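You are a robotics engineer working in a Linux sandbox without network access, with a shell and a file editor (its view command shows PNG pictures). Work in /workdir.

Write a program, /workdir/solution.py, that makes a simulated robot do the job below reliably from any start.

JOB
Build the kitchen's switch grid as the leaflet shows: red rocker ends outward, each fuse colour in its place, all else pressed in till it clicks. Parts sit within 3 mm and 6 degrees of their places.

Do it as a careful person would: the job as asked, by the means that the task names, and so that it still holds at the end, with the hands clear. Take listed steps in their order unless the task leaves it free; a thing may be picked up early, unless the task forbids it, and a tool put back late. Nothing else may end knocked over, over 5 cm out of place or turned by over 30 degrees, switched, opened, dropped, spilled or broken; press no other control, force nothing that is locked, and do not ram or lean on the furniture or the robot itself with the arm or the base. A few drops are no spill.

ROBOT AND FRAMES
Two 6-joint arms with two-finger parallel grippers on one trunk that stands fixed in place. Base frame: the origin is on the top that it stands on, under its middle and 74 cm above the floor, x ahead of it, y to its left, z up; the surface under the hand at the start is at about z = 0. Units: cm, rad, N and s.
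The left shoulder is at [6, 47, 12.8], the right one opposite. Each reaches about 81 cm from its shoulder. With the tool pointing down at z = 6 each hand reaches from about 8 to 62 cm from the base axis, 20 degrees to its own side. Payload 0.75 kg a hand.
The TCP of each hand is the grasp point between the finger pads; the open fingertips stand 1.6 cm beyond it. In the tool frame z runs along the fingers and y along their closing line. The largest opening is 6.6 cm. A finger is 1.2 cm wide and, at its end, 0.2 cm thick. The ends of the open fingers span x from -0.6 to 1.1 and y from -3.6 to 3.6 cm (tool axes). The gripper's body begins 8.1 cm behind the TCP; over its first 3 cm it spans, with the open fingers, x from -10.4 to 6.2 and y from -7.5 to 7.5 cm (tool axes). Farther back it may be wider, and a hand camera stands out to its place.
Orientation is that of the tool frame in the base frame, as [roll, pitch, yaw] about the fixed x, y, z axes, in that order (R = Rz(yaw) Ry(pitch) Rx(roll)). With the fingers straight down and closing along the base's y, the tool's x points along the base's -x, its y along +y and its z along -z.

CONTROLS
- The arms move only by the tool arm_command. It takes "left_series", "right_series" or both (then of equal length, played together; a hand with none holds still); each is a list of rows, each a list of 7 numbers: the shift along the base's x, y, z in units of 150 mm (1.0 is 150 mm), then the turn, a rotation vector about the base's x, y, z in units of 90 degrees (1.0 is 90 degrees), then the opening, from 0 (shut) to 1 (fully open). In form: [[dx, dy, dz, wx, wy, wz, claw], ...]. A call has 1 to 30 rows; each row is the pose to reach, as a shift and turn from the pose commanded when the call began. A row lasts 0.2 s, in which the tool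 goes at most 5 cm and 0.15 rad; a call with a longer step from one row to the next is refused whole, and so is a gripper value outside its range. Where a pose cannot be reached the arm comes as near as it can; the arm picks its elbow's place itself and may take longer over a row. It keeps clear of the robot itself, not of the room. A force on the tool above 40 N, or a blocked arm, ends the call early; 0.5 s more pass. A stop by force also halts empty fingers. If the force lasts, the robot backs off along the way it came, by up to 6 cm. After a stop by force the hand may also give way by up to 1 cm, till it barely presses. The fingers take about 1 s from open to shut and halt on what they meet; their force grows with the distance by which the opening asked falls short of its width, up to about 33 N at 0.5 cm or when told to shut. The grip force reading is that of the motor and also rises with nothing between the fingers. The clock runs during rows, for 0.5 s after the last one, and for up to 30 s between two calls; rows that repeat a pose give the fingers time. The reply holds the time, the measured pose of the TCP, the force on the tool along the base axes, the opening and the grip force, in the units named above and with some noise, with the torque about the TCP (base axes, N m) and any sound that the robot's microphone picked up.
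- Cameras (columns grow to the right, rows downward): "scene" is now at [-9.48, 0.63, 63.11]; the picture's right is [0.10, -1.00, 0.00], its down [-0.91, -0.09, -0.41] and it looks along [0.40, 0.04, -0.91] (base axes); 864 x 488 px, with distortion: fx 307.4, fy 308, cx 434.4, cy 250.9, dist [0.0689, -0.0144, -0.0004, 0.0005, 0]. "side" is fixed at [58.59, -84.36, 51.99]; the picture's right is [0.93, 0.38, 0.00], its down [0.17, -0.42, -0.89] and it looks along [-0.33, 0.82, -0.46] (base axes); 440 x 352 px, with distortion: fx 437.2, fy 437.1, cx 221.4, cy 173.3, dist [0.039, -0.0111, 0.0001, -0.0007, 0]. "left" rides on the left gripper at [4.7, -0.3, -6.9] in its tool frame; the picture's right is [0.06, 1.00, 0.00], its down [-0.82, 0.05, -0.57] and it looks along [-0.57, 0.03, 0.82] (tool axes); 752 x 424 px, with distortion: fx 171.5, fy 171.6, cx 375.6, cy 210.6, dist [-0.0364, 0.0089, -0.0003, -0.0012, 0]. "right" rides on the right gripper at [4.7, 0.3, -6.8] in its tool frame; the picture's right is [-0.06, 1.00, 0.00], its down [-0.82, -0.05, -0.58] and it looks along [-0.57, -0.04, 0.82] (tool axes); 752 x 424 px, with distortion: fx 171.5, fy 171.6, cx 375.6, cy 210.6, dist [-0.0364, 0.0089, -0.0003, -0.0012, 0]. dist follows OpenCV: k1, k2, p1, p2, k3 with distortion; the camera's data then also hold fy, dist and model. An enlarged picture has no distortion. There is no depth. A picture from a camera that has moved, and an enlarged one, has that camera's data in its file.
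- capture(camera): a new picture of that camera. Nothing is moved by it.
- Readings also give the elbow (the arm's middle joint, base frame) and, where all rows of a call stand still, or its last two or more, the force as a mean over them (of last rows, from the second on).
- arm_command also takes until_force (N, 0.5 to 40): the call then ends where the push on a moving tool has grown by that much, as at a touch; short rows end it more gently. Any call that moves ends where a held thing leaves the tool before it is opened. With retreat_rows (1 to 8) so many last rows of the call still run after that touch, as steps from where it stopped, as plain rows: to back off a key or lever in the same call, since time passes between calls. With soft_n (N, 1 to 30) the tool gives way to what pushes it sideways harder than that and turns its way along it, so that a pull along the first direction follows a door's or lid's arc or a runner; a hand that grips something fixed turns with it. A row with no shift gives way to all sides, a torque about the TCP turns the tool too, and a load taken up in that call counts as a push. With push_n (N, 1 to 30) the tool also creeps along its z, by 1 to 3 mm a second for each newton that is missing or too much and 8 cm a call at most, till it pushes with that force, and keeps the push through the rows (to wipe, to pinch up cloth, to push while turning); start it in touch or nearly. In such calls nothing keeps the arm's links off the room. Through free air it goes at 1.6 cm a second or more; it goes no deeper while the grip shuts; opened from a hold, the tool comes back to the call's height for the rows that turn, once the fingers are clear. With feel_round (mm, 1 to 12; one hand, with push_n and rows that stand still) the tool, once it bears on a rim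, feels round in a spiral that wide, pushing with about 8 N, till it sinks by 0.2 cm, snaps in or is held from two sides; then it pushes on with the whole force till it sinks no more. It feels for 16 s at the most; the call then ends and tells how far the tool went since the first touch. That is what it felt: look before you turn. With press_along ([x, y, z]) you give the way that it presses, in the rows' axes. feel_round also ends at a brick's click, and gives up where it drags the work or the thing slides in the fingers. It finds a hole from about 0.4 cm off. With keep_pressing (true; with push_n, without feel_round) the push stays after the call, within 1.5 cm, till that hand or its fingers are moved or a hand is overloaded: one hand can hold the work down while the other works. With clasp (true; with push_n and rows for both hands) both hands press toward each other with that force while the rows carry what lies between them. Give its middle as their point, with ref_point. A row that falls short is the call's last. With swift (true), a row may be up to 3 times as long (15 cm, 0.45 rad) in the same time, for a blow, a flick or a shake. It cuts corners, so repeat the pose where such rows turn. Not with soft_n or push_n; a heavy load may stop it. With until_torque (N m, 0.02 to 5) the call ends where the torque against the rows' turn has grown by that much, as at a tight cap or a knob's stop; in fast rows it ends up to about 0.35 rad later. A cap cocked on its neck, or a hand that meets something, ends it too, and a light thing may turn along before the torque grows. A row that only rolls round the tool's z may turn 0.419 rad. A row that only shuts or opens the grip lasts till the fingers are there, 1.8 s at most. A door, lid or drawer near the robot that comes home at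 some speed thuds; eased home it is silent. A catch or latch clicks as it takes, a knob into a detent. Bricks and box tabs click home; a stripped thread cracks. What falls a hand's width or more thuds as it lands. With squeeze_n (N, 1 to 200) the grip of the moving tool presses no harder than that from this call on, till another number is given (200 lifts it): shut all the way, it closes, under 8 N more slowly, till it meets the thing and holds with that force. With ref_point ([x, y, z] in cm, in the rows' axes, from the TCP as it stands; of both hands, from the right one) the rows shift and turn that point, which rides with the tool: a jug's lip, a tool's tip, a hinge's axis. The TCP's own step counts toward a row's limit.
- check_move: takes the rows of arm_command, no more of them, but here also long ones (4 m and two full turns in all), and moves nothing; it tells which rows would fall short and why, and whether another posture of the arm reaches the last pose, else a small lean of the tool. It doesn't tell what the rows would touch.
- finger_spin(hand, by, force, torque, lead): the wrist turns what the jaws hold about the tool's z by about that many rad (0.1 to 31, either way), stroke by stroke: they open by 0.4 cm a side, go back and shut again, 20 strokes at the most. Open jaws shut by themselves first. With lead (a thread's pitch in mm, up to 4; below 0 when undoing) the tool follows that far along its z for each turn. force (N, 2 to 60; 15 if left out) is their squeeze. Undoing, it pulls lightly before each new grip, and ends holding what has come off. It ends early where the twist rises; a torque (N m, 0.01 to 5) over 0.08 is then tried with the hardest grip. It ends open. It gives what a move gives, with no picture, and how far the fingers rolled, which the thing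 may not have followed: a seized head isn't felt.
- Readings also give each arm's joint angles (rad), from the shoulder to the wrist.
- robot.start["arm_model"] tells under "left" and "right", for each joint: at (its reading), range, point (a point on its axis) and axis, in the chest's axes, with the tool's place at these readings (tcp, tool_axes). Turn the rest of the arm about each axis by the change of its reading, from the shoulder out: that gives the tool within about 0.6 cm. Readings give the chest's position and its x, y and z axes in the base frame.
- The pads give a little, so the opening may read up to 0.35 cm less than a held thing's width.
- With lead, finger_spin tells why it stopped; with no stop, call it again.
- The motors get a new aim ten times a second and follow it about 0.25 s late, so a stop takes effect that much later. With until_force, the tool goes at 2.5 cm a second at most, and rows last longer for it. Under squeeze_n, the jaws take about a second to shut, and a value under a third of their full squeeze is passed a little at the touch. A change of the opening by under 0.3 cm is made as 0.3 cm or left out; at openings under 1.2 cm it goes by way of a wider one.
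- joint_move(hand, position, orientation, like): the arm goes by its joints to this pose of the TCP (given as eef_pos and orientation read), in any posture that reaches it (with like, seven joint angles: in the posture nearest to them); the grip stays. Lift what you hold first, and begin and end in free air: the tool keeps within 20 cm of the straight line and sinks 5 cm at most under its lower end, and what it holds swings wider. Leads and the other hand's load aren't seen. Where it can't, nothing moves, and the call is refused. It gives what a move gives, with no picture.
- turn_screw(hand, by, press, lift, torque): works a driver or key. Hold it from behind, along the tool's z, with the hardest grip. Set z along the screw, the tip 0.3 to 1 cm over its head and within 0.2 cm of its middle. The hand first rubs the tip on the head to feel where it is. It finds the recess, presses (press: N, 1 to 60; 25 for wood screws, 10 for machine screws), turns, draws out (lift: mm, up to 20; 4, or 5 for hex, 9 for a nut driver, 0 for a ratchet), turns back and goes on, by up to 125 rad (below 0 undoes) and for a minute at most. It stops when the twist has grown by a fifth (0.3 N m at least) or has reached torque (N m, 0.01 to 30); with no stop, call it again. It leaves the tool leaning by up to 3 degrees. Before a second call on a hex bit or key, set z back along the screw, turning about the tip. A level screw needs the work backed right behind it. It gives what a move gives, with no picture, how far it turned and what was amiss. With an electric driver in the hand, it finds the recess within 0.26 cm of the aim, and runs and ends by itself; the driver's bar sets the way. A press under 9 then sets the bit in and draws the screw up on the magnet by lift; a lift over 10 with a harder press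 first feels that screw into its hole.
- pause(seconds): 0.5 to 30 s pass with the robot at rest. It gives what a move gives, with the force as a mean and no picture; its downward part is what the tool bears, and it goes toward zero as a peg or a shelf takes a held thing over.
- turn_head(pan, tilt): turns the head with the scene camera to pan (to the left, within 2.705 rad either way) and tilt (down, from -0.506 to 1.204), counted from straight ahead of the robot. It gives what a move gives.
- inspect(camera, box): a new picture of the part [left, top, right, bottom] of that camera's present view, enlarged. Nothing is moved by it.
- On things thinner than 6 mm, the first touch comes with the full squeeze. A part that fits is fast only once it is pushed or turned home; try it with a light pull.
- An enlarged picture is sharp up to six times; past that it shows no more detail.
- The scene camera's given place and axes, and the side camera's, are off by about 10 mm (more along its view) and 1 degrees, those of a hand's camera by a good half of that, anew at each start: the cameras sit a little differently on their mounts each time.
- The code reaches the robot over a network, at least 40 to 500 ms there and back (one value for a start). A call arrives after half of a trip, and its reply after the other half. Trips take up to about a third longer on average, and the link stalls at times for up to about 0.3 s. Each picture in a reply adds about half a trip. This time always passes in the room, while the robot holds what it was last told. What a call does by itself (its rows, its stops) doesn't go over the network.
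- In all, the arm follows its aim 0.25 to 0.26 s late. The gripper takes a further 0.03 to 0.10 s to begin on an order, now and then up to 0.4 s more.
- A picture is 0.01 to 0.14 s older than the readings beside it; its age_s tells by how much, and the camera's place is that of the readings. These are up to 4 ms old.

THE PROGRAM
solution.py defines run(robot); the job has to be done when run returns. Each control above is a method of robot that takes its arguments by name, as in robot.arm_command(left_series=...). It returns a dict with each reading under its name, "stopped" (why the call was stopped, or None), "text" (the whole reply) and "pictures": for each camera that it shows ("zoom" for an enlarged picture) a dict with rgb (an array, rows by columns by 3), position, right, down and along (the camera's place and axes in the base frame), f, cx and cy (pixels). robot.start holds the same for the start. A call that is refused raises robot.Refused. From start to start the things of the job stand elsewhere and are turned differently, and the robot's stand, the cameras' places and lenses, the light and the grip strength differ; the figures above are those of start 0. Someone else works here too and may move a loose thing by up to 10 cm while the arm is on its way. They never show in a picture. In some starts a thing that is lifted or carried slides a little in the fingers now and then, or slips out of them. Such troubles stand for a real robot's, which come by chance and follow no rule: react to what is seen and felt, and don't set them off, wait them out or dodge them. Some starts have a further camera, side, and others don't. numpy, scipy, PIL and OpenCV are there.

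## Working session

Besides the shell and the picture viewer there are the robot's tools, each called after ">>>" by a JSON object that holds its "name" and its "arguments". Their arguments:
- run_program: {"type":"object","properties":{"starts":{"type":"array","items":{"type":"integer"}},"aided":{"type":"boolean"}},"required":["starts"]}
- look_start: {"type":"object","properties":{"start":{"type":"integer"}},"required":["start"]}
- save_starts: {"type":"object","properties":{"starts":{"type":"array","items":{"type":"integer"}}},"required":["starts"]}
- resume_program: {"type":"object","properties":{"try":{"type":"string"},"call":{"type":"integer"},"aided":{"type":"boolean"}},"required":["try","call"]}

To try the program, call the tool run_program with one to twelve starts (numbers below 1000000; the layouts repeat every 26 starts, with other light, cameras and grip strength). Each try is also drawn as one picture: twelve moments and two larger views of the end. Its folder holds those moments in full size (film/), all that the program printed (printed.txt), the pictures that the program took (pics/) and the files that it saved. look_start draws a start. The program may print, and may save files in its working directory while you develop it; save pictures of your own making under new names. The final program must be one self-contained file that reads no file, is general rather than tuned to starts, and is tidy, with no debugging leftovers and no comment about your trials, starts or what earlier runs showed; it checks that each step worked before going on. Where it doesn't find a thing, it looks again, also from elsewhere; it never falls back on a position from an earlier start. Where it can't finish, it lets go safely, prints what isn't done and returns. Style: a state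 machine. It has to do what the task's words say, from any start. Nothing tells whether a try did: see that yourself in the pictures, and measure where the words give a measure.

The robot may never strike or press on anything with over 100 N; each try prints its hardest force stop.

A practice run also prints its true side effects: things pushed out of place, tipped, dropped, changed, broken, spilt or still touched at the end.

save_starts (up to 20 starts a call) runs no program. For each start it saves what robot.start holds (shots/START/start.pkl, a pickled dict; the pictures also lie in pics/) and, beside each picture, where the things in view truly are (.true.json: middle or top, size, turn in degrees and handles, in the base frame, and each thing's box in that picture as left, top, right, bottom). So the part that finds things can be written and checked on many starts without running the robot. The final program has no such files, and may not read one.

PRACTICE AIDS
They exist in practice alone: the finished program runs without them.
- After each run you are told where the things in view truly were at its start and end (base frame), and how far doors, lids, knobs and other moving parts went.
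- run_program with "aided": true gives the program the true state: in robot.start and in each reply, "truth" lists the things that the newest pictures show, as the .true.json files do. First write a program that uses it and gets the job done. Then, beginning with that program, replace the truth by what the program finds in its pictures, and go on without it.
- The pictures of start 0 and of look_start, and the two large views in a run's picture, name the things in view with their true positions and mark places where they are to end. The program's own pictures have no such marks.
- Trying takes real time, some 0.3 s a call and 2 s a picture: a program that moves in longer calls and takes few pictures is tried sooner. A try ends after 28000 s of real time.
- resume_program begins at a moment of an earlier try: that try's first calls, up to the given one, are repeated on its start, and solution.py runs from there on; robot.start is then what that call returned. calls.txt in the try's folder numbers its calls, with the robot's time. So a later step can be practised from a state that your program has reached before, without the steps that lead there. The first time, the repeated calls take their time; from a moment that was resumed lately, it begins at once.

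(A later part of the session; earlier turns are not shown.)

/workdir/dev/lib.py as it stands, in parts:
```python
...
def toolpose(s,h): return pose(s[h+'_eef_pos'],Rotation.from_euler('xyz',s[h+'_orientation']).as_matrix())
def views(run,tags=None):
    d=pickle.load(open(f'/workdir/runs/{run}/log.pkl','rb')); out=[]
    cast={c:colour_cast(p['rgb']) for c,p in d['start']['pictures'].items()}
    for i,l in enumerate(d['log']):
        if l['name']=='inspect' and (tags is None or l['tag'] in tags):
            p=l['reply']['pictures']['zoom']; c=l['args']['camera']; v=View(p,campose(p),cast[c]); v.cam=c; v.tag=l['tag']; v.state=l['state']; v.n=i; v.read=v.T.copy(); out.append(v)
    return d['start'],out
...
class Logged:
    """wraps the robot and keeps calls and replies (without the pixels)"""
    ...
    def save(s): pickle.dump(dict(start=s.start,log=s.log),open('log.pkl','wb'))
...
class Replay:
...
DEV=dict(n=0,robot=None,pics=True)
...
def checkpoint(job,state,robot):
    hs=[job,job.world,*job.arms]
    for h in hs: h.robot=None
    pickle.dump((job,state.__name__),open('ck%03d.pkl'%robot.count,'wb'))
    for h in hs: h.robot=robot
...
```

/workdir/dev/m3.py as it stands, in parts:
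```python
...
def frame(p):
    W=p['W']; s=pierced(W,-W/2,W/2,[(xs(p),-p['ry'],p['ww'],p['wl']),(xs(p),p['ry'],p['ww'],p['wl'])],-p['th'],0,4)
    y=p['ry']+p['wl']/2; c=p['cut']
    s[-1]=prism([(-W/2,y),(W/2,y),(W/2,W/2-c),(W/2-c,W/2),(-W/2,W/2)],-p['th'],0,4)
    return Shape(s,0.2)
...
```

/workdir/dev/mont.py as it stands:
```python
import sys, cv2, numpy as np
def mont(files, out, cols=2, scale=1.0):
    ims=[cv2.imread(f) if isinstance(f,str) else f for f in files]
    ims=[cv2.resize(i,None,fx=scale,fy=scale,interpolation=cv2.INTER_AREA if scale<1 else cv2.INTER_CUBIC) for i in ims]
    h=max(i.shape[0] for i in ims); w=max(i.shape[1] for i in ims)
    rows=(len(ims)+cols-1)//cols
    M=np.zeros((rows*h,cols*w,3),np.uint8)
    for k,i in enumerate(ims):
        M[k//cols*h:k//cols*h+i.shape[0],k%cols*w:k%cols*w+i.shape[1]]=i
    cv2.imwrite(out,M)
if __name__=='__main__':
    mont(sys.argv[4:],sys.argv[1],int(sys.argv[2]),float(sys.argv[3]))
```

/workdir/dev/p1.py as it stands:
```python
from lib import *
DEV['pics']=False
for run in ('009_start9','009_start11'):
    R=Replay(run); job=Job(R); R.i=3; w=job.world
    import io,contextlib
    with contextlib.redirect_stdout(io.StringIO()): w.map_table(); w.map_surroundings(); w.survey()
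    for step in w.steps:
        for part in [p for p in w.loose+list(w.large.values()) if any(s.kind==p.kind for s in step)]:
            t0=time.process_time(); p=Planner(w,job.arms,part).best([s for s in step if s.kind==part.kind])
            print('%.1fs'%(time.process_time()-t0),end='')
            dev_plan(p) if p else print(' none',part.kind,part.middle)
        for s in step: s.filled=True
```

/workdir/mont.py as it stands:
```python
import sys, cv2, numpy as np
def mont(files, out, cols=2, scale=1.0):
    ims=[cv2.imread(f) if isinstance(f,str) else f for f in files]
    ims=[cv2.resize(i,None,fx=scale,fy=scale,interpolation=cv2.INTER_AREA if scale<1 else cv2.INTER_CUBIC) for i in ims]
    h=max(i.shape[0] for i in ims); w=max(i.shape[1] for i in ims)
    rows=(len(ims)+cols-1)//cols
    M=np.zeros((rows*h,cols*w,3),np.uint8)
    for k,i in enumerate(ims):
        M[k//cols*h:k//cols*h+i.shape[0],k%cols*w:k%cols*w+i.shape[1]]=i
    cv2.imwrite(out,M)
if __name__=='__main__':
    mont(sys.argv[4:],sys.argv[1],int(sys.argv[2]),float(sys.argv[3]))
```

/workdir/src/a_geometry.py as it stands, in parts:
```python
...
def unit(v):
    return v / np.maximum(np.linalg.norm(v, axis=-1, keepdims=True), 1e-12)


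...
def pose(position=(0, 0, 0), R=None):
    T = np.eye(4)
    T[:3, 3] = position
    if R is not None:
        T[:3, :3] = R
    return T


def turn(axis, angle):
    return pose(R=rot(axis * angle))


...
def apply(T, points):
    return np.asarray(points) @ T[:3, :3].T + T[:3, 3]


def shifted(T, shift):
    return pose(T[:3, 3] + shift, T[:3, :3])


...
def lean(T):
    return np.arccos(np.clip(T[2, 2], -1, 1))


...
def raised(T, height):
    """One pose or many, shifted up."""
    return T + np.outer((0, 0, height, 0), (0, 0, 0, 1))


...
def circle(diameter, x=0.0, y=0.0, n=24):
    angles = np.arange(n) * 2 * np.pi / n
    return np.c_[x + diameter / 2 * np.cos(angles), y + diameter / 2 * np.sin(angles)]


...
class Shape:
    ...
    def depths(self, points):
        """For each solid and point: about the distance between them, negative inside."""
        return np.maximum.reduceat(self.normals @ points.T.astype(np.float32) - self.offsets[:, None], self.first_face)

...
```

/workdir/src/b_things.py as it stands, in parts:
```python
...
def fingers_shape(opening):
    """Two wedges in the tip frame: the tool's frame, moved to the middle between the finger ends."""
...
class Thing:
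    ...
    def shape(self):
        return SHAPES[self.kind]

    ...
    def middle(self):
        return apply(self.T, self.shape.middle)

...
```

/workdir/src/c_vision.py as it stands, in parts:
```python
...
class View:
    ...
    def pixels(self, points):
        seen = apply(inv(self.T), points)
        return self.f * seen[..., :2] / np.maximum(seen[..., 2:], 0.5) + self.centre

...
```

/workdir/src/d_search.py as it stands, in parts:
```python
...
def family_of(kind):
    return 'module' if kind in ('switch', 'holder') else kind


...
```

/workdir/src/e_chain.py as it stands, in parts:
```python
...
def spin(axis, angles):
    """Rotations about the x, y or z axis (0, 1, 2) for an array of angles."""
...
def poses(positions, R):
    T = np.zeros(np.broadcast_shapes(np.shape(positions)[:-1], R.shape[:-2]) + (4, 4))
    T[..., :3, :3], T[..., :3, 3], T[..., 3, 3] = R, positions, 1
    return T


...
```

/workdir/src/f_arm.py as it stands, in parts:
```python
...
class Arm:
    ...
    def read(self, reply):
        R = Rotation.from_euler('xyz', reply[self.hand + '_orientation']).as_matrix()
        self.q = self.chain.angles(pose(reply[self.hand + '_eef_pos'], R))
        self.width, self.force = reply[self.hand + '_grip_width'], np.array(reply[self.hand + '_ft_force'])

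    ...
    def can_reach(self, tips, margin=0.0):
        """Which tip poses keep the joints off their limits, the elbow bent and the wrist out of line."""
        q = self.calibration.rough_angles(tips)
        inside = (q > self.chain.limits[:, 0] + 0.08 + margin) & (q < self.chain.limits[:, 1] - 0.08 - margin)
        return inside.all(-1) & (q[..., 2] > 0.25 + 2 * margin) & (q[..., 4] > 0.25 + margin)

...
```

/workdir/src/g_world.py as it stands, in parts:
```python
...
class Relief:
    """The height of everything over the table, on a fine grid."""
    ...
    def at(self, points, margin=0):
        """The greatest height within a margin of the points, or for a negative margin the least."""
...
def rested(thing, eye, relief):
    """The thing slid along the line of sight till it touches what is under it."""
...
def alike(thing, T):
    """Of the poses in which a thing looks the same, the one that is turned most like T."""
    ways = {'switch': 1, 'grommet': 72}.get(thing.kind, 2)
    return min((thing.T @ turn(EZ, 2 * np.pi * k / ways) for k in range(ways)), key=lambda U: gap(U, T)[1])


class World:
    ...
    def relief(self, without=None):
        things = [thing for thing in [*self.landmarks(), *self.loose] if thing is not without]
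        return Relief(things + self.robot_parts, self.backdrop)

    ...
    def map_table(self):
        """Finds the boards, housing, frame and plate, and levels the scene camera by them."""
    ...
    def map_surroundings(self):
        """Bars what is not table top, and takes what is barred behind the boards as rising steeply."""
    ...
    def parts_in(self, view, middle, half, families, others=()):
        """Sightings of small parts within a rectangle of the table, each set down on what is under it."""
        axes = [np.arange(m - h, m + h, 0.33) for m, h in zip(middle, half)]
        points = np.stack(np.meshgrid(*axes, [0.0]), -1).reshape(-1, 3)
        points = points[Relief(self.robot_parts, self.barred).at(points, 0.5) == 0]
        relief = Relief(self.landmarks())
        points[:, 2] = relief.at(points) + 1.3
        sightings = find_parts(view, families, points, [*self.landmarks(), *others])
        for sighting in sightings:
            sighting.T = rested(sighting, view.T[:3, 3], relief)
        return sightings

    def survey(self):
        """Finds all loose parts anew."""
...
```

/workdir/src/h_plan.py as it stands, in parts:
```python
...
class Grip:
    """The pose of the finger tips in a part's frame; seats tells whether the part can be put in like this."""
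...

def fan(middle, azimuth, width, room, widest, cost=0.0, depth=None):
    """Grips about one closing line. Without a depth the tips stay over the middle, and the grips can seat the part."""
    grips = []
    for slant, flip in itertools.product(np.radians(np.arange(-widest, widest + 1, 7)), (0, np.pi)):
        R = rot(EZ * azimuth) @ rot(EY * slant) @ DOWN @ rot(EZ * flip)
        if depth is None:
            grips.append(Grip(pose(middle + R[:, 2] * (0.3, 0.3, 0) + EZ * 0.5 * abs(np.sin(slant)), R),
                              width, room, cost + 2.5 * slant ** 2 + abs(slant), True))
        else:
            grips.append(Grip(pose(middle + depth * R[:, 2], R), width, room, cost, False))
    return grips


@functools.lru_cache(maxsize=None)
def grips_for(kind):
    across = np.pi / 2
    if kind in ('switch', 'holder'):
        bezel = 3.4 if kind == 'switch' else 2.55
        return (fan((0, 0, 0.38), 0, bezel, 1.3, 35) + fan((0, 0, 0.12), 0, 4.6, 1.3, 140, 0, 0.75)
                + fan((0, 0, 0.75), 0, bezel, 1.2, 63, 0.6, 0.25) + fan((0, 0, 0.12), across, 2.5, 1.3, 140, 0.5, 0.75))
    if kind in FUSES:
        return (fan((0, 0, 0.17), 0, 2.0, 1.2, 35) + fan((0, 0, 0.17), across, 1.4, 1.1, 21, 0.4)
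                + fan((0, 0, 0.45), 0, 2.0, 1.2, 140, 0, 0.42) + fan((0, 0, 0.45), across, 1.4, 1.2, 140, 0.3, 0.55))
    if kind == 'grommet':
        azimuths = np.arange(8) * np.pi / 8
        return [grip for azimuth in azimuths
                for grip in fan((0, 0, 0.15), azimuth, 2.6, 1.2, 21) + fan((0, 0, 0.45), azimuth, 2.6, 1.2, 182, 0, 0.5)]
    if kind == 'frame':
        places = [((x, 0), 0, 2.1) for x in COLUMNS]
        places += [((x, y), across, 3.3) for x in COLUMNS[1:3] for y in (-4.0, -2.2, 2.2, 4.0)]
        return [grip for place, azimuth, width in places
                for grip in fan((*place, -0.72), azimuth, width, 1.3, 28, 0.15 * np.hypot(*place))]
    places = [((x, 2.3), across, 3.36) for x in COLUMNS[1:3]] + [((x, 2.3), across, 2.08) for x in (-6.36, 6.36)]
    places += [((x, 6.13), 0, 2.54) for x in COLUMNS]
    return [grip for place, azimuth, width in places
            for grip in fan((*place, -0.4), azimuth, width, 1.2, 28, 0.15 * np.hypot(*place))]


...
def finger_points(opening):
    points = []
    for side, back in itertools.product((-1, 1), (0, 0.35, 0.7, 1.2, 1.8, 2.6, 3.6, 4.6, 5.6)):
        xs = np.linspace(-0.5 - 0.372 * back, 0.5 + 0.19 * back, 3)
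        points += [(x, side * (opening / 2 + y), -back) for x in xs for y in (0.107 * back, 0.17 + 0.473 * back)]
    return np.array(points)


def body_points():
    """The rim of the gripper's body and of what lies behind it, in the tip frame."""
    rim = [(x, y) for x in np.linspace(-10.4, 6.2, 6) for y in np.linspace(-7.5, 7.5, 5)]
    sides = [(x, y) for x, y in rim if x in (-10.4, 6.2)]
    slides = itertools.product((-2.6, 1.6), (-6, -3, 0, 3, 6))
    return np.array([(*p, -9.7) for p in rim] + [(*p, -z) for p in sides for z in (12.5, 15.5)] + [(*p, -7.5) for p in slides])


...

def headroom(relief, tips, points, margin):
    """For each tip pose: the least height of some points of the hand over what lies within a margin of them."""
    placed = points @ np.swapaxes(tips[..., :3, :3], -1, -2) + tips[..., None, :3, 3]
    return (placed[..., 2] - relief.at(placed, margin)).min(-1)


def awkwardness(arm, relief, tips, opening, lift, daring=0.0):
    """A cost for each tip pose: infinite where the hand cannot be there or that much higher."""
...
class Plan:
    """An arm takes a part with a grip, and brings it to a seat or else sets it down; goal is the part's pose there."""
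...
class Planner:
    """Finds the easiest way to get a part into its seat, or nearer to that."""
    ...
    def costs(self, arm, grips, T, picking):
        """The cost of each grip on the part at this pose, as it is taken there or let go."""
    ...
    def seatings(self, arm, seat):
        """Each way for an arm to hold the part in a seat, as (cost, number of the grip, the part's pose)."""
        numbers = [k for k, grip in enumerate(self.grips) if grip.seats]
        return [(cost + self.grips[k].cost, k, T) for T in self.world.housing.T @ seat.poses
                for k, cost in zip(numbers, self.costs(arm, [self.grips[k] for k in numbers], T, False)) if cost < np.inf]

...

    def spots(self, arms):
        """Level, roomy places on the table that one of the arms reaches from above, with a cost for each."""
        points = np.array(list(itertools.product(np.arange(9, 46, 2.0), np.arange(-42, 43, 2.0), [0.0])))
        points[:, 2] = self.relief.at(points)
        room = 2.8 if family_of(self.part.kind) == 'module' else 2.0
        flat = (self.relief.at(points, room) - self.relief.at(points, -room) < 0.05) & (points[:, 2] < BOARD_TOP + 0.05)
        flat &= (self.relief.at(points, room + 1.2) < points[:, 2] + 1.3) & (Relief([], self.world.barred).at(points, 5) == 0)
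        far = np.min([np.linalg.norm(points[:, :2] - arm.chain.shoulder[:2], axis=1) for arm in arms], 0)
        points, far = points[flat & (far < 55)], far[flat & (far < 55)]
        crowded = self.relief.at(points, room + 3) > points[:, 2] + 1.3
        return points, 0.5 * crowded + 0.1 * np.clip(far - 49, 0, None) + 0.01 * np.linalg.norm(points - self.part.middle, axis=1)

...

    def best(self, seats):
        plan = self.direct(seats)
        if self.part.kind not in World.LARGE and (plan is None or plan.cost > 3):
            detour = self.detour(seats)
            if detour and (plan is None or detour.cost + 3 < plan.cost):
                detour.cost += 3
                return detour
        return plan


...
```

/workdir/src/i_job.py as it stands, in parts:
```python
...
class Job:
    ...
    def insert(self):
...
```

```bash
cd /workdir/dev; cat > g2.py <<'E'
from lib import *
st,V=views('007_start7',['gripper']); ims=[]
for v in V:
    tip=toolpose(v.state,'right')@pose((0.35,0,1.6)); im=cv2.convertScaleAbs(v.rgb[:,:,::-1],alpha=1.7)
    for p in v.pixels(apply(tip,BODY)): cv2.circle(im,tuple(p.astype(int).tolist()),2,(255,0,255),-1)
    for p in v.pixels(apply(tip,finger_points(6.6))): cv2.circle(im,tuple(p.astype(int).tolist()),1,(0,255,255),-1)
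    ims.append(im)
mont(ims,'../v/a.png',2,0.85)
E
python g2.py
```

```text
(no output)
```

View /workdir/v/a.png

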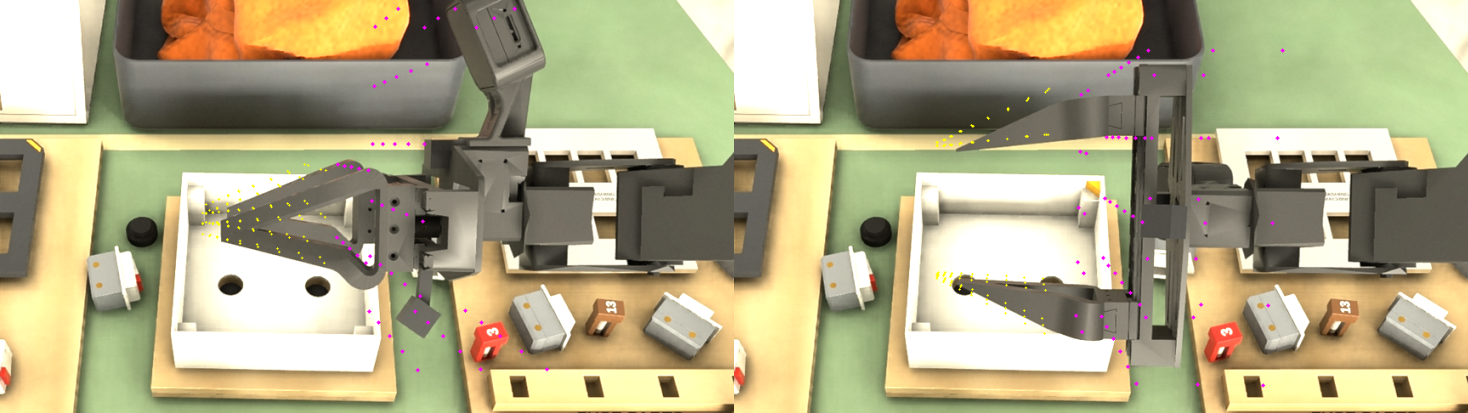

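```bash
cd /workdir/dev; cat > g3.py <<'E'
from lib import *
st,V=views('007_start7',['gripper']); ims=[]
for k,v in enumerate(V):
    tip=toolpose(v.state,'right')@pose((0.35,0,1.6)); sh=fingers_shape(6.6)
    fs=[Fit(v,[(sh,T)],T,(),(20,12,6,3,2),(2,2,2,.05,.05,.05)) for T in [shifted(tip,s) for s in itertools.product((-1,0,1),(-1,0,1),(-1,1))]]
    f=max(fs,key=lambda f:f.support); tip=f.T; print(f.support)
    ax=(0,2) if k==0 else (1,2); g=np.zeros((30*20,26*20,3)); g[...,ax[0]]=(np.arange(30*20)/20-15)[:,None]; g[...,2]=(2-np.arange(26*20)/20)[None]
    im=cv2.convertScaleAbs(cv2.remap(v.rgb[:,:,::-1],v.pixels(apply(tip,g)).astype(np.float32),None,cv2.INTER_LINEAR),alpha=1.7)
    for a in range(-14,15,2): im[(a+15)*20,::4]=(255,0,255); cv2.putText(im,str(a),(0,(a+15)*20),0,0.4,(255,0,0))
    for z in range(0,24,2): im[::4,(z+2)*20]=(255,0,255); cv2.putText(im,str(z),((z+2)*20,12),0,0.4,(255,0,0))
    ims.append(im)
mont(ims,'../v/a.png',2,1)
E
python g3.py
```

```text
0.4837191945303038
0.44274434319761774
```

View /workdir/v/a.png

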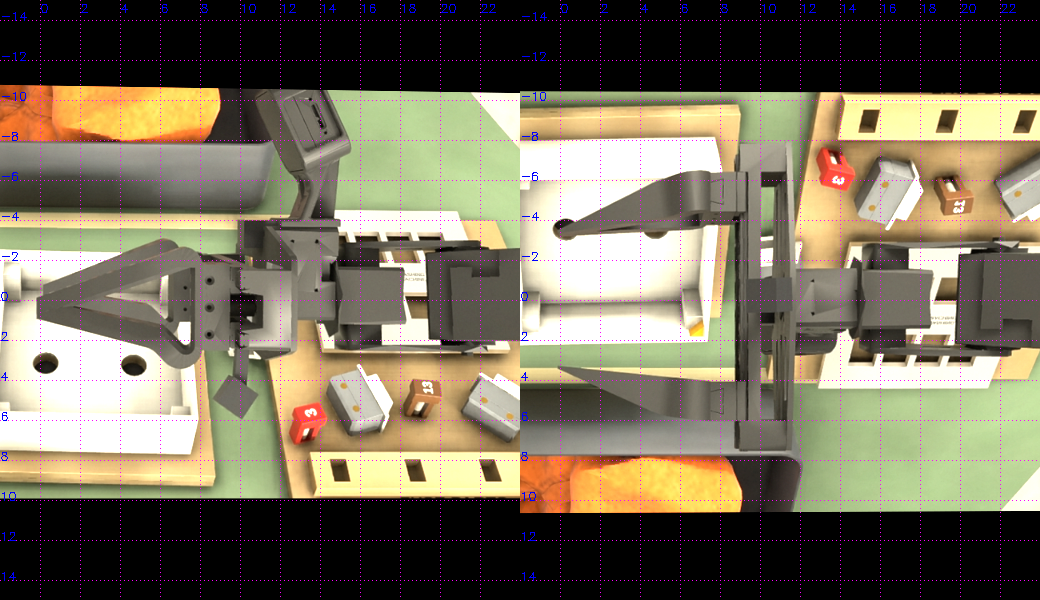

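```bash
cd /workdir; python - <<'E'
p='src/h_plan.py'; s=open(p).read()
i=s.index("def body_points():"); j=s.index("def headroom(")
s=s[:i]+'''# Points on the gripper's rail, its two cameras and the wrist, in the tip frame.
BODY = np.array([(x, y, -back) for x, backs, width in (
    (2.5, (9.2, 12.5), 7.7), (-2.5, (9.2, 12.5), 7.7), (4.9, (8.5,), 1), (6.0, (9.8,), 1), (-4.2, (9.8,), 2.4), (-7.3, (11.5,), 2.4),
    (-10.7, (10.6,), 2.4), (-11.6, (14.5,), 2.4), (4, (15, 18, 22), 3.5), (-4, (18, 22), 3.5))
    for back in backs for y in np.linspace(-width, width, 2 + int(width / 1.6))])


'''+s[j:]
s=s.replace("(0, 0.35, 0.7, 1.2, 1.8, 2.6, 3.6, 4.6, 5.6)):\n        xs = np.linspace(-0.5 - 0.372 * back, 0.5 + 0.19 * back, 3)","(0, 0.35, 0.7, 1.2, 1.8, 2.6, 3.8, 5.2, 6.6)):\n        xs = np.linspace(-0.5 - 0.372 * back, 0.5 + 0.19 * back + 0.5 * (back > 6), 3)")
s=s.replace("for y in (0.107 * back, 0.17 + 0.473 * back)]","for y in (0.107 * back, min(0.17 + 0.473 * back, 2.9))]")
s=s.replace("def fan(middle, azimuth, width, room, widest, cost=0.0, depth=None):","def fan(middle, azimuth, width, room, widest, cost=0.0, depths=()):")
s=s.replace("Without a depth the tips","Without depths the tips")
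s=s.replace('''        if depth is None:
''','''        if not depths:
''').replace('''        else:
            grips.append(Grip(pose(middle + depth * R[:, 2], R), width, room, cost, False))
''','''        grips += [Grip(pose(middle + depth * R[:, 2], R), width, room, cost + 2 * (depths[0] - depth), False) for depth in depths]
''')
s=s.replace("140, 0, 0.75)","140, 0, (0.75, 0.4))").replace("63, 0.6, 0.25)","63, 0.6, (0.25,))").replace("140, 0.5, 0.75)","140, 0.5, (0.75,))")
s=s.replace("140, 0, 0.42)","140, 0, (0.45, 0.3, 0.15))").replace("140, 0.3, 0.55)","140, 0.3, (0.55, 0.3))").replace("182, 0, 0.5)]","182, 0, (0.5, 0.25, 0.05))]")
s=s.replace("zip(numbers, self.costs(arm, [self.grips[k] for k in numbers], T, False)) if cost < np.inf]","zip(numbers, self.costs(arm, [self.grips[k] for k in numbers], raised(T, short), False)) if cost < np.inf]")
s=s.replace("        numbers = [k for k, grip in enumerate(self.grips) if grip.seats]\n","        numbers = [k for k, grip in enumerate(self.grips) if grip.seats]\n        short = seat.depth if seat.kind == 'plate' else 0.05\n")
s=s.replace("[:12]:","[:24]:")
open(p,'w').write(s)
E
cd dev; OMP_NUM_THREADS=1 python p1.py | cut -c1-110
```

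```text
0.5s  PLAN left grommet [29.3 26.8  2. ] tilt 177 w2.6 slant -30 -> 56 spot [25.  26.   2.5] cost 8.3
0.5s  PLAN left grommet [25.1 32.2  2.5] tilt 140 w2.6 slant 26 -> -42 spot [25.  34.   2.5] cost 7.7
0.3s  PLAN right grommet [ 28.4 -48.6   1.3] tilt 92 w2.6 slant -38 -> 56 spot [ 43.  -38.    0.6] cost 6.4
0.0s  PLAN left frame [39.8 29.7  2.5] tilt 0 w2.1 slant 0 -> 0 seat [30.9  3.4  6.3] cost 0.3
0.0s  PLAN left switch [27.5 16.6  1.9] tilt 71 w3.4 slant 43 -> -28 seat [33.9  7.7  6.3] cost 2.7
0.2s  PLAN left switch [18.7 18.   1.9] tilt 84 w3.4 slant 58 -> -28 seat [33.9  7.7  6.3] cost 3.2
0.1s none switch [39.214 16.731  1.979]
0.0s  PLAN left switch [37.2 43.9  2.2] tilt 6 w3.4 slant -6 -> 0 seat [34.1  2.1  6.3] cost 0.2
0.1s none holder [29.787 -9.925  2.125]
0.0s  PLAN right holder [ 28.7 -25.    3. ] tilt 0 w2.5 slant 0 -> 0 seat [27.9  1.9  6.3] cost 0.0
0.0s  PLAN right holder [ 28.7 -19.6   3. ] tilt 0 w2.5 slant 0 -> 0 seat [27.9  1.9  6.3] cost 0.0
0.0s  PLAN right holder [35.4 -7.5  1.8] tilt 0 w2.5 slant 0 -> 0 seat [27.9  1.9  6.3] cost 0.0
0.2s  PLAN right black fuse [ 23.9 -39.8   0.9] tilt 94 w2.0 slant -4 -> -7 spot [ 23.  -40.    0.7] cost 6.1
0.1s none black fuse [ 37.716 -45.713   1.763]
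0.1s  PLAN right red fuse [24.9 -9.1  0.8] tilt 78 w2.0 slant -19 -> -7 spot [ 15.  -10.    0.7] cost 6.8
0.1s none brown fuse [46.625 -5.896  0.86 ]
0.1s none black fuse [ 25.838 -48.941   1.35 ]
0.1s none black fuse [ 22.243 -49.655   1.564]
0.1s none black fuse [50.208 -4.237  1.257]
0.0s  PLAN right brown fuse [ 30.8 -34.1   3. ] tilt 2 w2.0 slant 8 -> 7 seat [27.9  1.9  7.5] cost 0.2
0.0s none plate [ 40.602 -22.319   2.425]
0.4s  PLAN left grommet [23.  32.8  2. ] tilt 178 w2.6 slant -27 -> 64 spot [25.  22.   2.5] cost 8.7
0.5s  PLAN left grommet [40.6 36.6  1.3] tilt 96 w2.6 slant -41 -> 56 spot [25.  22.   1.8] cost 5.3
0.0s  PLAN left frame [41.9 24.1  2.5] tilt 0 w2.1 slant 0 -> 0 seat [25.3 -1.4  6.3] cost 0.3
0.0s  PLAN left switch [24.  16.1  2.4] tilt 88 w3.4 slant 60 -> -28 seat [24.2 -4.6  6.3] cost 2.0
0.0s  PLAN left switch [41.1 11.   1.7] tilt 68 w3.4 slant 40 -> -28 seat [24.2 -4.6  6.3] cost 1.5
0.0s  PLAN left switch [29.7 35.2  2.4] tilt 88 w3.4 slant 60 -> -28 seat [24.2 -4.6  6.3] cost 2.0
0.0s  PLAN left switch [30.6 26.7  3.2] tilt 2 w3.4 slant -9 -> -7 seat [21.4 -4.9  6.3] cost 0.3
0.1s  PLAN right holder [ 43.6 -15.1   1.9] tilt 101 w4.6 slant 18 -> 21 spot [ 17.  -18.    1.2] cost 6.6
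0.1s  PLAN right holder [ 31.4 -16.9   2.4] tilt 87 w4.6 slant -31 -> 56 spot [ 17.  -18.    2.4] cost 3.9
0.1s  PLAN right holder [ 20.4 -30.1   1.2] tilt 87 w2.5 slant 52 -> -35 seat [26.4  1.8  6.3] cost 3.3
0.0s  PLAN right holder [ 30.8 -25.3   3. ] tilt 0 w2.5 slant 0 -> 0 seat [26.4  1.8  6.3] cost 0.1
0.1s  PLAN right red fuse [ 47.7 -11.    0.7] tilt 86 w2.0 slant 9 -> 13 spot [ 29.  -36.    1.9] cost 8.1
0.0s  PLAN right black fuse [ 39.4 -51.1   1.7] tilt 51 w2.0 slant 51 -> 0 seat [20.8  1.3  7.5] cost 0.9
0.1s  PLAN right black fuse [ 28.2 -45.    1.2] tilt 78 w1.4 slant 41 -> -49 spot [ 29.  -36.    3.9] cost 4.5
0.0s  PLAN right brown fuse [ 24.5 -30.1   4.2] tilt 0 w2.0 slant 0 -> 0 seat [23.6  1.6  7.5] cost 0.1
0.0s  PLAN right red fuse [ 45.7 -10.    1.8] tilt 33 w2.0 slant 15 -> -21 seat [26.4  1.8  7.5] cost 1.1
0.0s  PLAN right brown fuse [ 22.5 -37.2   3. ] tilt 2 w2.0 slant 2 -> 0 seat [23.6  1.6  7.5] cost 0.0
0.0s none plate [ 42.683 -27.956   2.425]
```

```bash
cd /workdir/dev; cat > p2.py <<'E'
from lib import *
DEV['pics']=False
R=Replay('009_start9'); job=Job(R); R.i=3; w=job.world
import io,contextlib
with contextlib.redirect_stdout(io.StringIO()): w.map_table(); w.map_surroundings(); w.survey()
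def why(part,arm):
    P=Planner(w,job.arms,part); G=P.grips; print(part.kind,part.middle,part.T[2,:3])
    for g,c in zip(G,P.picking[arm]):
        t=part.T@g.T
        if t[2,2]<-0.6 and g.T[:3,1]@[1,1,0]>0 and (round(np.degrees(np.arccos(-g.T[2,2]))/7)%3==0) and g.cost<0.1+(part.kind=='plate'):
            print('  w%.1f slant %d'%(g.width,np.degrees(np.arccos(-t[2,2]))*np.sign(-t[2,0])),arm.can_reach(t),'body %.1f fing %.2f'%(headroom(P.relief,t,BODY,1.5),headroom(P.relief,t,finger_points(g.opening),.125)),round(c,1))
for p in w.loose:
    if np.linalg.norm(p.middle[:2]-(39.2,16.7))<1: why(p,job.arms[0])
    if np.linalg.norm(p.middle[:2]-(23.9,-39.8))<1 or np.linalg.norm(p.middle[:2]-(29.8,-9.9))<1: why(p,job.arms[1])
why(w.large['plate'],job.arms[1])
for st in w.steps[:-1]:
    for s in st: s.filled=True
print(len(Planner(w,job.arms,w.large['plate']).seatings(job.arms[1],w.steps[-1][0])))
E
OMP_NUM_THREADS=1 python p2.py | cut -c1-110 | head -50
```

```text
switch [39.214 16.731  1.979] [ 0.94  -0.34  -0.041]
  w4.6 slant 35 True body -2.8 fing -0.06 inf
  w4.6 slant 21 True body 1.9 fing -0.96 inf
  w4.6 slant -23 True body 0.9 fing -3.05 inf
  w4.6 slant -38 True body -2.0 fing -3.39 inf
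holder [29.787 -9.925  2.125] [-0.912  0.359 -0.2  ]
  w4.6 slant 31 True body 0.7 fing -2.01 inf
  w4.6 slant 21 True body 0.3 fing -3.56 inf
  w4.6 slant -27 True body 1.5 fing -4.34 inf
  w4.6 slant -43 True body -1.5 fing -4.49 inf
black fuse [ 23.94  -39.76    0.852] [-0.996  0.046 -0.074]
  w2.0 slant 31 True body 2.3 fing 0.02 0.5
  w2.0 slant 11 True body 6.4 fing 0.13 0.3
  w2.0 slant -10 True body 5.5 fing 0.14 1.4
  w2.0 slant -31 True body -13.4 fing 0.03 inf
  w2.0 slant -52 True body -16.2 fing -1.20 inf
plate [ 40.602 -22.319   2.425] [-0. -0.  1.]
  w3.4 slant 0 True body 9.0 fing 1.10 0.2
  w3.4 slant 0 True body 9.0 fing 1.10 0.2
  w2.1 slant 0 True body 9.0 fing 1.10 0.2
  w2.1 slant 0 True body 9.0 fing 1.10 0.2
  w2.5 slant 0 True body 9.6 fing 1.10 0.1
  w2.5 slant 0 True body 9.6 fing 1.10 0.1
0
```

```bash
cd /workdir; grep -n "short" src/h_plan.py; python - <<'E'
p='src/h_plan.py'; s=open(p).read()
i=s.index("    def spots(self"); j=s.index("    def best(self")
s=s[:i]+'''    def spots(self):
        """Level, roomy places on the table, with a cost for each."""
        points = np.array(list(itertools.product(np.arange(9, 46, 2.0), np.arange(-42, 43, 2.0), [0.0])))
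        points[:, 2] = self.relief.at(points)
        room = 2.8 if family_of(self.part.kind) == 'module' else 2.0
        flat = (self.relief.at(points, room) - self.relief.at(points, -room) < 0.05) & (points[:, 2] < BOARD_TOP + 0.05)
        flat &= (self.relief.at(points, room + 1.0) < points[:, 2] + 1.3) & (Relief([], self.world.barred).at(points, 4) == 0)
        points = points[flat]
        crowded = self.relief.at(points, room + 3) > points[:, 2] + 1.3
        return points, 0.5 * crowded + 0.01 * np.linalg.norm(points - self.part.middle, axis=1)

    def setting_down(self, stance, takers, slant):
        """The easiest way to put the part elsewhere in a stance (its pose on a level top at the origin),
        such that one of the takers can then grip it at about this slant from its top."""
        points, spot_cost = self.spots()
        places = poses(points[:, None], spin(2, np.arange(18) * np.pi / 9)).reshape(-1, 4, 4) @ stance
        ahead = np.arccos(np.clip(stance[2, 2], -1, 1)) - slant
        ready = sorted((grip for grip in self.grips if abs(grip.T[1, 1]) > 0.99 and grip.seats == (slant == 0)),
                       key=lambda grip: grip.cost / 9 + abs(np.arccos(-grip.T[2, 2]) - slant) + abs(np.arccos(-(stance @ grip.T)[2, 2]) - ahead))
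        later = [awkwardness(arm, self.relief, places @ grip.T, grip.opening, 5.0, self.daring) for arm in takers for grip in ready[:2]]
        place_cost = np.repeat(spot_cost, 18) + np.min(later, 0)
        places, place_cost = places[place_cost < np.inf], place_cost[place_cost < np.inf]
        options = [(grip.cost + cost + 0.5 * (1 + (stance @ grip.T)[2, 2]), arm, grip) for arm in self.arms
                   for grip, cost in zip(self.grips, self.picking[arm])
                   if cost < np.inf and not grip.seats and abs((stance @ grip.T)[2, 1]) < 0.1
                   and headroom(BARE, stance @ grip.T, BODY, 0) > 0.9 - self.daring
                   and headroom(BARE, stance @ grip.T, finger_points(grip.opening), 0) > 0.05]
        best = None
        for cost, arm, grip in sorted(options, key=lambda option: option[0])[:16]:
            if len(places) and (best is None or cost < best.cost):
                total = cost + awkwardness(arm, self.relief, places @ grip.T, grip.opening, 5.0, self.daring) + place_cost
                if total.min() < (np.inf if best is None else best.cost):
                    best = Plan(total.min(), arm, self.part, grip, places[total.argmin()])
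        return best

    def detour(self, seats):
        """Stands the part up where an arm that reaches a seat can take it, or else lays it on its side in the open."""
        ease = {arm: min((way[0] for seat in seats for way in self.seatings(arm, seat)), default=np.inf) for arm in self.arms}
        takers = [arm for arm in self.arms if ease[arm] <= min(ease.values()) + 0.8]
        plan = self.setting_down(pose((0, 0, -self.part.shape.low[2])), takers, 0)
        if plan is None:
            stances = [pose((0, 0, self.part.shape.high[0]), rot(EY * way * np.pi / 2)) for way in (-1, 1)]
            plans = [self.setting_down(stance, self.arms, 0.98) for stance in stances]
            plan = min(filter(None, plans), key=lambda plan: plan.cost, default=None)
            if plan:
                plan.cost += 3
        return plan

'''+s[j:]
s=s.replace("def headroom(","BARE = Relief([])\n\n\ndef headroom(").replace("for back in backs for y in np.linspace(-width, width, 2 + int(width / 1.6))])\n\n\nBARE","for back in backs for y in np.linspace(-width, width, 2 + int(width / 1.6))])\nBARE")
s=s.replace("short = seat.depth if","short = seat.depth + 0.3 if")
s=s.replace('''def fan(middle, azimuth, width, room, widest, cost=0.0, depths=()):
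    """Grips about one closing line.''','''def fan(middle, line, width, room, widest, cost=0.0, depths=()):
    """Grips about one closing line: the y axis turned by a rotation vector.''')
s=s.replace("R = rot(EZ * azimuth) @ rot(EY * slant)","R = rot(line) @ rot(EY * slant)")
i=s.index("    across = np.pi / 2"); j=s.index("@functools.lru_cache(maxsize=None)\ndef finger_points")
s=s[:i]+'''    along, across, upright = 0 * EZ, EZ * np.pi / 2, EX * np.pi / 2
    if kind in ('switch', 'holder'):
        bezel, height = (3.4, 3.8) if kind == 'switch' else (2.55, 3.58)
        return (fan((0, 0, 0.38), along, bezel, 1.3, 35) + fan((0, 0, 0.12), along, 4.6, 1.3, 140, 0, (0.75, 0.4))
                + fan((0, 0, 0.75), along, bezel, 1.2, 63, 0.6, (0.25,)) + fan((0, 0, 0.12), across, 2.5, 1.3, 140, 0.5, (0.75,))
                + fan((0, 0, height / 2 - 2.4), upright, height, 1.3, 182, 0.5, (0.6, 0.2)))
    if kind in FUSES:
        return (fan((0, 0, 0.17), along, 2.0, 1.2, 35) + fan((0, 0, 0.17), across, 1.4, 1.1, 21, 0.4)
                + fan((0, 0, 0.45), along, 2.0, 1.2, 140, 0, (0.45, 0.3, 0.15)) + fan((0, 0, 0.45), across, 1.4, 1.2, 140, 0.3, (0.55, 0.3))
                + fan((0, 0, -0.9), upright, 3.6, 1.2, 182, 0.8, (0.35,)))
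    if kind == 'grommet':
        lines = np.outer(np.arange(8) * np.pi / 8, EZ)
        return ([grip for line in lines for grip in fan((0, 0, 0.15), line, 2.6, 1.2, 21) + fan((0, 0, 0.45), line, 2.6, 1.2, 182, 0, (0.5, 0.25, 0.05))]
                + fan((0, 0, 0.15), upright, 1.5, 1.3, 182, 0.5, (0.5,)))
    if kind == 'frame':
        places = [((x, 0), along, 2.1) for x in COLUMNS]
        places += [((x, y), across, 3.3) for x in COLUMNS[1:3] for y in (-4.0, -2.2, 2.2, 4.0)]
        return [grip for place, line, width in places for grip in fan((*place, -0.72), line, width, 1.3, 28, 0.15 * np.hypot(*place))]
    places = [((x, 2.3), across, 3.36) for x in COLUMNS[1:3]] + [((x, 2.3), across, 2.08) for x in (-6.36, 6.36)]
    places += [((x, 6.13), along, 2.54) for x in COLUMNS]
    return [grip for place, line, width in places for grip in fan((*place, -0.4), line, width, 1.2, 28, 0.15 * np.hypot(*place))]


'''+s[j:]
open(p,'w').write(s)
p='src/g_world.py'; s=open(p).read()
s=s.replace('''    ways = {'switch': 1, 'grommet': 72}.get(thing.kind, 2)
''','''    if thing.kind == 'grommet' and 0.15 < lean(thing.T) < 3.0:
        T = pose(R=np.array([np.cross(side := unit(np.cross(EZ, thing.T[:3, 2])), thing.T[:3, 2]), side, thing.T[:3, 2]]).T)
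    ways = {'switch': 1, 'grommet': 180}.get(thing.kind, 2)
''').replace("    return min((thing.T @ turn(EZ, 2 * np.pi * k / ways) for k in range(ways)), key=lambda U: gap(U, T)[1])",
"    return max((thing.T @ turn(EZ, 2 * np.pi * k / ways) for k in range(ways)), key=lambda U: (U[:3, :3] * T[:3, :3]).sum())")
s=s.replace('''            sighting.T = rested(sighting, view.T[:3, 3], relief)
''','''            sighting.T = rested(sighting, view.T[:3, 3], relief)
            sighting.T = alike(sighting, sighting.T)
''')
open(p,'w').write(s)
E
cd dev;  OMP_NUM_THREADS=1 python p1.py | cut -c1-110 | grep -v "tilt [0-9] "
```

```text
119:        short = seat.depth if seat.kind == 'plate' else 0.05
121:                for k, cost in zip(numbers, self.costs(arm, [self.grips[k] for k in numbers], raised(T, short), False)) if cost < np.inf]
0.6s  PLAN left grommet [29.3 26.8  2. ] tilt 177 w2.6 slant -30 -> 56 spot [23.  38.   2.5] cost 8.5
0.7s  PLAN left grommet [25.1 32.2  2.5] tilt 140 w2.6 slant 28 -> -21 spot [25.  34.   2.5] cost 6.4
0.4s  PLAN right grommet [ 28.4 -48.6   1.3] tilt 92 w2.6 slant 54 -> -42 spot [ 39.  -38.    0.6] cost 6.6
0.0s  PLAN left switch [27.5 16.6  1.9] tilt 71 w3.4 slant 43 -> -28 seat [33.9  7.7  6.3] cost 2.7
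0.2s  PLAN left switch [18.7 18.   1.9] tilt 84 w3.4 slant 58 -> -28 seat [33.9  7.7  6.3] cost 3.2
0.3s  PLAN left switch [39.2 16.7  2. ] tilt 92 w3.8 slant 7 -> -13 spot [15.  28.   1.2] cost 7.1
0.3s  PLAN right holder [29.8 -9.9  2.1] tilt 101 w3.6 slant 11 -> 21 spot [ 15.  -16.    1.2] cost 7.1
0.4s  PLAN right black fuse [ 23.9 -39.8   0.9] tilt 94 w2.0 slant -4 -> -7 spot [ 25.  -40.    0.7] cost 6.2
0.3s none black fuse [ 37.716 -45.713   1.763]
0.4s  PLAN right red fuse [24.9 -9.1  0.8] tilt 78 w2.0 slant -19 -> -7 spot [ 15.  -12.    0.7] cost 7.0
0.3s none brown fuse [46.625 -5.896  0.86 ]
0.3s none black fuse [ 25.838 -48.941   1.35 ]
0.3s none black fuse [ 22.243 -49.655   1.564]
0.3s none black fuse [50.208 -4.237  1.257]
0.6s  PLAN left grommet [23.  32.8  2. ] tilt 178 w2.6 slant -34 -> 56 spot [19.  32.   1.3] cost 9.0
0.5s  PLAN left grommet [40.6 36.6  1.3] tilt 96 w2.6 slant -40 -> 56 spot [25.  28.   1.8] cost 4.8
0.0s  PLAN left switch [24.  16.1  2.4] tilt 88 w3.4 slant 60 -> -28 seat [24.2 -4.6  6.3] cost 2.0
0.0s  PLAN left switch [41.1 11.   1.7] tilt 68 w3.4 slant 40 -> -28 seat [24.2 -4.6  6.3] cost 1.5
0.0s  PLAN left switch [29.7 35.2  2.4] tilt 88 w3.4 slant 60 -> -28 seat [24.2 -4.6  6.3] cost 2.0
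0.3s  PLAN right holder [ 43.6 -15.1   1.9] tilt 101 w4.6 slant 18 -> 21 spot [ 13.  -18.    1.2] cost 6.8
0.2s  PLAN right holder [ 31.4 -16.9   2.4] tilt 87 w4.6 slant -31 -> 56 spot [ 17.  -18.    2.4] cost 3.9
0.2s  PLAN right holder [ 20.4 -30.1   1.2] tilt 87 w2.5 slant 52 -> -35 seat [26.4  1.8  6.3] cost 3.3
0.3s  PLAN right red fuse [ 47.7 -11.    0.7] tilt 86 w2.0 slant 9 -> 13 spot [ 17.  -18.    0.7] cost 8.2
0.0s  PLAN right black fuse [ 39.4 -51.1   1.7] tilt 51 w2.0 slant 51 -> 0 seat [20.8  1.3  7.5] cost 0.9
0.2s  PLAN right black fuse [ 28.2 -45.    1.2] tilt 78 w1.4 slant 41 -> -49 spot [ 29.  -36.    3.9] cost 4.5
0.0s  PLAN right red fuse [ 45.7 -10.    1.8] tilt 33 w2.0 slant 15 -> -21 seat [26.4  1.8  7.5] cost 1.1
```

```bash
cd /workdir; cat > solution.py <<'E'
import sys; sys.path.insert(0,'/workdir/dev')
from lib import *
def run(robot):
    robot=DEV['robot']=Logged(robot); cv2.setNumThreads(1)
    try:
        job=Job(robot); state=job.begin; n=0; S=job.world.steps
        job.world.steps=[S[0][:1],S[1],S[2][1:3],S[3][1:2],S[4][1:2],S[5]]
        while state and n<60 and robot.t<330:
            print(f'[{robot.count} {robot.t:.0f}s] {state.__name__}'); n+=1
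            if state.__name__ in ('choose','line_up'): checkpoint(job,state,robot)
            state=state()
    except Trouble as e: print('TROUBLE',e)
    finally: robot.save(); print(' \n'*900)
E
```

```text
(no output)
```

>>> {"name": "run_program", "arguments": {"starts": [9,1]}}

```text
start 9: the program ran to its end; ended at 95 s after 74 calls; force stops 0; side effects: sg frame is still touched; picture: runs/010_start9/film.png
truly, at the start (base frame, cm): switch housing middle [31.6, 3.2, 3.4], turned -88.0 degrees; fuse carrier middle [47.5, -6.0, 0.6], turned 64.0 degrees; fuse carrier middle [25.6, -9.2, 0.6], turned -49.0 degrees; fuse carrier middle [32.3, -35.0, 1.8], turned 39.0 degrees; fuse carrier middle [24.7, -40.1, 0.6], turned 65.0 degrees; cable grommet middle [29.7, 26.4, 2.0], turned 124.0 degrees; cable grommet middle [26.0, 32.2, 2.0], turned 38.0 degrees; grid frame middle [40.5, 29.5, 2.5], turned -90.0 degrees; switch module middle [38.0, 43.7, 2.0], turned 95.0 degrees; fuse holder middle [30.5, -10.1, 2.1], turned 82.0 degrees; switch module middle [19.4, 17.8, 1.9], turned -136.0 degrees; fuse holder middle [29.4, -19.8, 3.0], turned -90.0 degrees; switch module middle [40.0, 16.5, 2.0], turned -101.0 degrees; fuse holder middle [29.4, -25.2, 3.0], turned -90.0 degrees; switch module middle [28.2, 16.4, 2.0], turned -109.0 degrees; fuse holder middle [36.1, -7.7, 1.8], turned 96.0 degrees
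truly, at the end (base frame, cm): switch housing middle [31.6, 3.2, 3.4], turned -88.0 degrees; fuse carrier middle [47.5, -6.0, 0.6], turned 64.0 degrees; fuse carrier middle [25.6, -9.2, 0.6], turned -49.0 degrees; fuse carrier middle [32.3, -35.0, 1.8], turned 39.0 degrees; fuse carrier middle [24.7, -40.1, 0.6], turned 65.0 degrees; cable grommet middle [29.7, 26.4, 2.0], turned 124.0 degrees; cable grommet middle [31.4, 6.6, 2.3], turned -69.0 degrees; grid frame middle [31.7, 3.0, 8.5], turned -88.0 degrees; switch module middle [38.0, 43.7, 2.0], turned 95.0 degrees; fuse holder middle [30.5, -10.1, 2.1], turned 82.0 degrees; switch module middle [19.4, 17.8, 1.9], turned -136.0 degrees; fuse holder middle [29.4, -19.8, 3.0], turned -90.0 degrees; switch module middle [40.0, 16.5, 2.0], turned -101.0 degrees; fuse holder middle [29.4, -25.2, 3.0], turned -90.0 degrees; switch module middle [28.2, 16.4, 2.0], turned -109.0 degrees; fuse holder middle [36.1, -7.7, 1.8], turned 96.0 degrees
46
    push 30 [ 0.2 -0.6  0.9 -0.2  0.1  0.1] [ 0.2  0.9 37.2] 2.46
    orient left blur 9 tries 0 sup 0.57 n 236 [-0.8  0.4 -0.7 -2.9  0.4 -1.8]
[67 86s] choose
[67 86s] approach
  PLAN left frame [39.8 29.7  2.5] tilt 0 w2.1 slant 0 -> 0 seat [30.9  3.4  6.3] cost 0.2
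    orient left blur 8 tries 0 sup 0.43 n 319 [ 0.4  0.   0.5 -4.6 -1.6 -2.3]
[69 89s] grasp
      settle [-0.1  0.4 -1.   1.   1.6 -5.6]
    width 2.07 of 2.10 [-0.2  1.1 -1.8  0.1 -0.  -0.3]
[72 92s] line_up
    orient left blur 6 tries 2 sup 0.00 n 0 [-0.5 -0.2  0.1 -0.6  0.7 -1.1]
    hold sup 0.48 n 261 [-0.3  0.3  0.   0.2 -0.1 -0.4]
    housing sup 0.00 n 0 [0. 0. 0. 0. 0. 0.]
TROUBLE the housing is not where it was

start 1: the program ran to its end; ended at 229 s after 184 calls; force stops 0; side effects: sg grommet0 is still touched; sg grommet0 does not stay where it was left; picture: runs/010_start1/film.png
truly, at the start (base frame, cm): switch housing middle [27.8, 8.1, 3.4], turned -1.0 degrees; fuse carrier middle [31.5, -33.0, 0.6], turned 123.0 degrees; fuse carrier middle [41.9, -6.6, 3.0], turned 115.0 degrees; fuse carrier middle [16.1, -25.8, 0.6], turned -94.0 degrees; fuse carrier middle [21.1, -5.0, 1.8], turned -179.0 degrees; cable grommet middle [38.9, 44.7, 2.0], turned -72.0 degrees; cable grommet middle [42.7, 19.0, 0.8], turned 140.0 degrees; grid frame middle [40.1, 34.5, 2.5], turned -90.0 degrees; switch module middle [24.1, 45.7, 2.4], turned -16.0 degrees; fuse holder middle [29.4, -9.4, 3.0], turned -90.0 degrees; switch module middle [35.2, 20.7, 1.2], turned -85.0 degrees; fuse holder middle [29.4, -14.8, 3.0], turned -90.0 degrees; switch module middle [26.4, 33.7, 2.4], turned 16.0 degrees; fuse holder middle [29.4, -20.2, 3.0], turned -90.0 degrees; switch module middle [19.3, 23.3, 2.0], turned 180.0 degrees; fuse holder middle [29.4, -25.6, 3.0], turned -90.0 degrees
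truly, at the end (base frame, cm): switch housing middle [28.1, 7.9, 3.4], turned -1.0 degrees; fuse carrier middle [31.5, -33.0, 0.6], turned 123.0 degrees; fuse carrier middle [41.9, -6.6, 3.0], turned 115.0 degrees; fuse carrier middle [16.1, -25.8, 0.6], turned -94.0 degrees; fuse carrier middle [21.1, -5.0, 1.8], turned -179.0 degrees; cable grommet middle [24.8, 7.8, 2.7], turned 38.0 degrees; cable grommet middle [42.7, 19.0, 0.8], turned 140.0 degrees; grid frame middle [40.1, 34.5, 2.5], turned -90.0 degrees; switch module middle [24.1, 45.7, 2.4], turned -16.0 degrees; fuse holder middle [29.4, -9.4, 3.0], turned -90.0 degrees; switch module middle [35.2, 20.7, 1.2], turned -85.0 degrees; fuse holder middle [29.4, -14.8, 3.0], turned -90.0 degrees; switch module middle [26.4, 33.7, 2.4], turned 16.0 degrees; fuse holder middle [29.4, -20.2, 3.0], turned -90.0 degrees; switch module middle [19.3, 23.3, 2.0], turned 180.0 degrees; fuse holder middle [29.4, -25.6, 3.0], turned -90.0 degrees
159 [-0.5  1.3 -1.3  7.3  2.4  1.4]
    hold sup 0.32 n 87 [-0.4  0.1  0.   0.4 -0.6  0.2]
    housing sup 0.32 n 127 [ 2.  -0.7 -0.1  0.  -0.2  0.5]
    over [ 0.2  0.5  1.8 -0.8 -0.  -0.6]
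[177 218s] insert
    enter [-0.8 -0.  10.5 -0.3  0.  -0.2] [-8.6 18.9 26.1]
    wiggle [-0.9  0.5  9.7 -0.2 -0.1 -0.1] [-3.7  6.5 19.6]
    wiggle [-1.4  0.7  6.8 -0.1 -0.2  0.1] [-3.   4.4 18. ]
    wiggle [-1.4  0.6  6.8  0.3  0.   0.1] [-3.3  6.3 17. ]
[182 227s] line_up
    orient left blur 6 tries 2 sup 0.07 n 183 [-0.5 -0.1  2.1  0.6  3.4  3. ]
    hold sup 0.34 n 87 [ 0.1 -0.  -0.2  0.2 -1.2  0.1]
    housing sup 0.02 n 132 [-0.1  0.1 -0.  -0.   0.  -0. ]
TROUBLE the housing is not where it was
```

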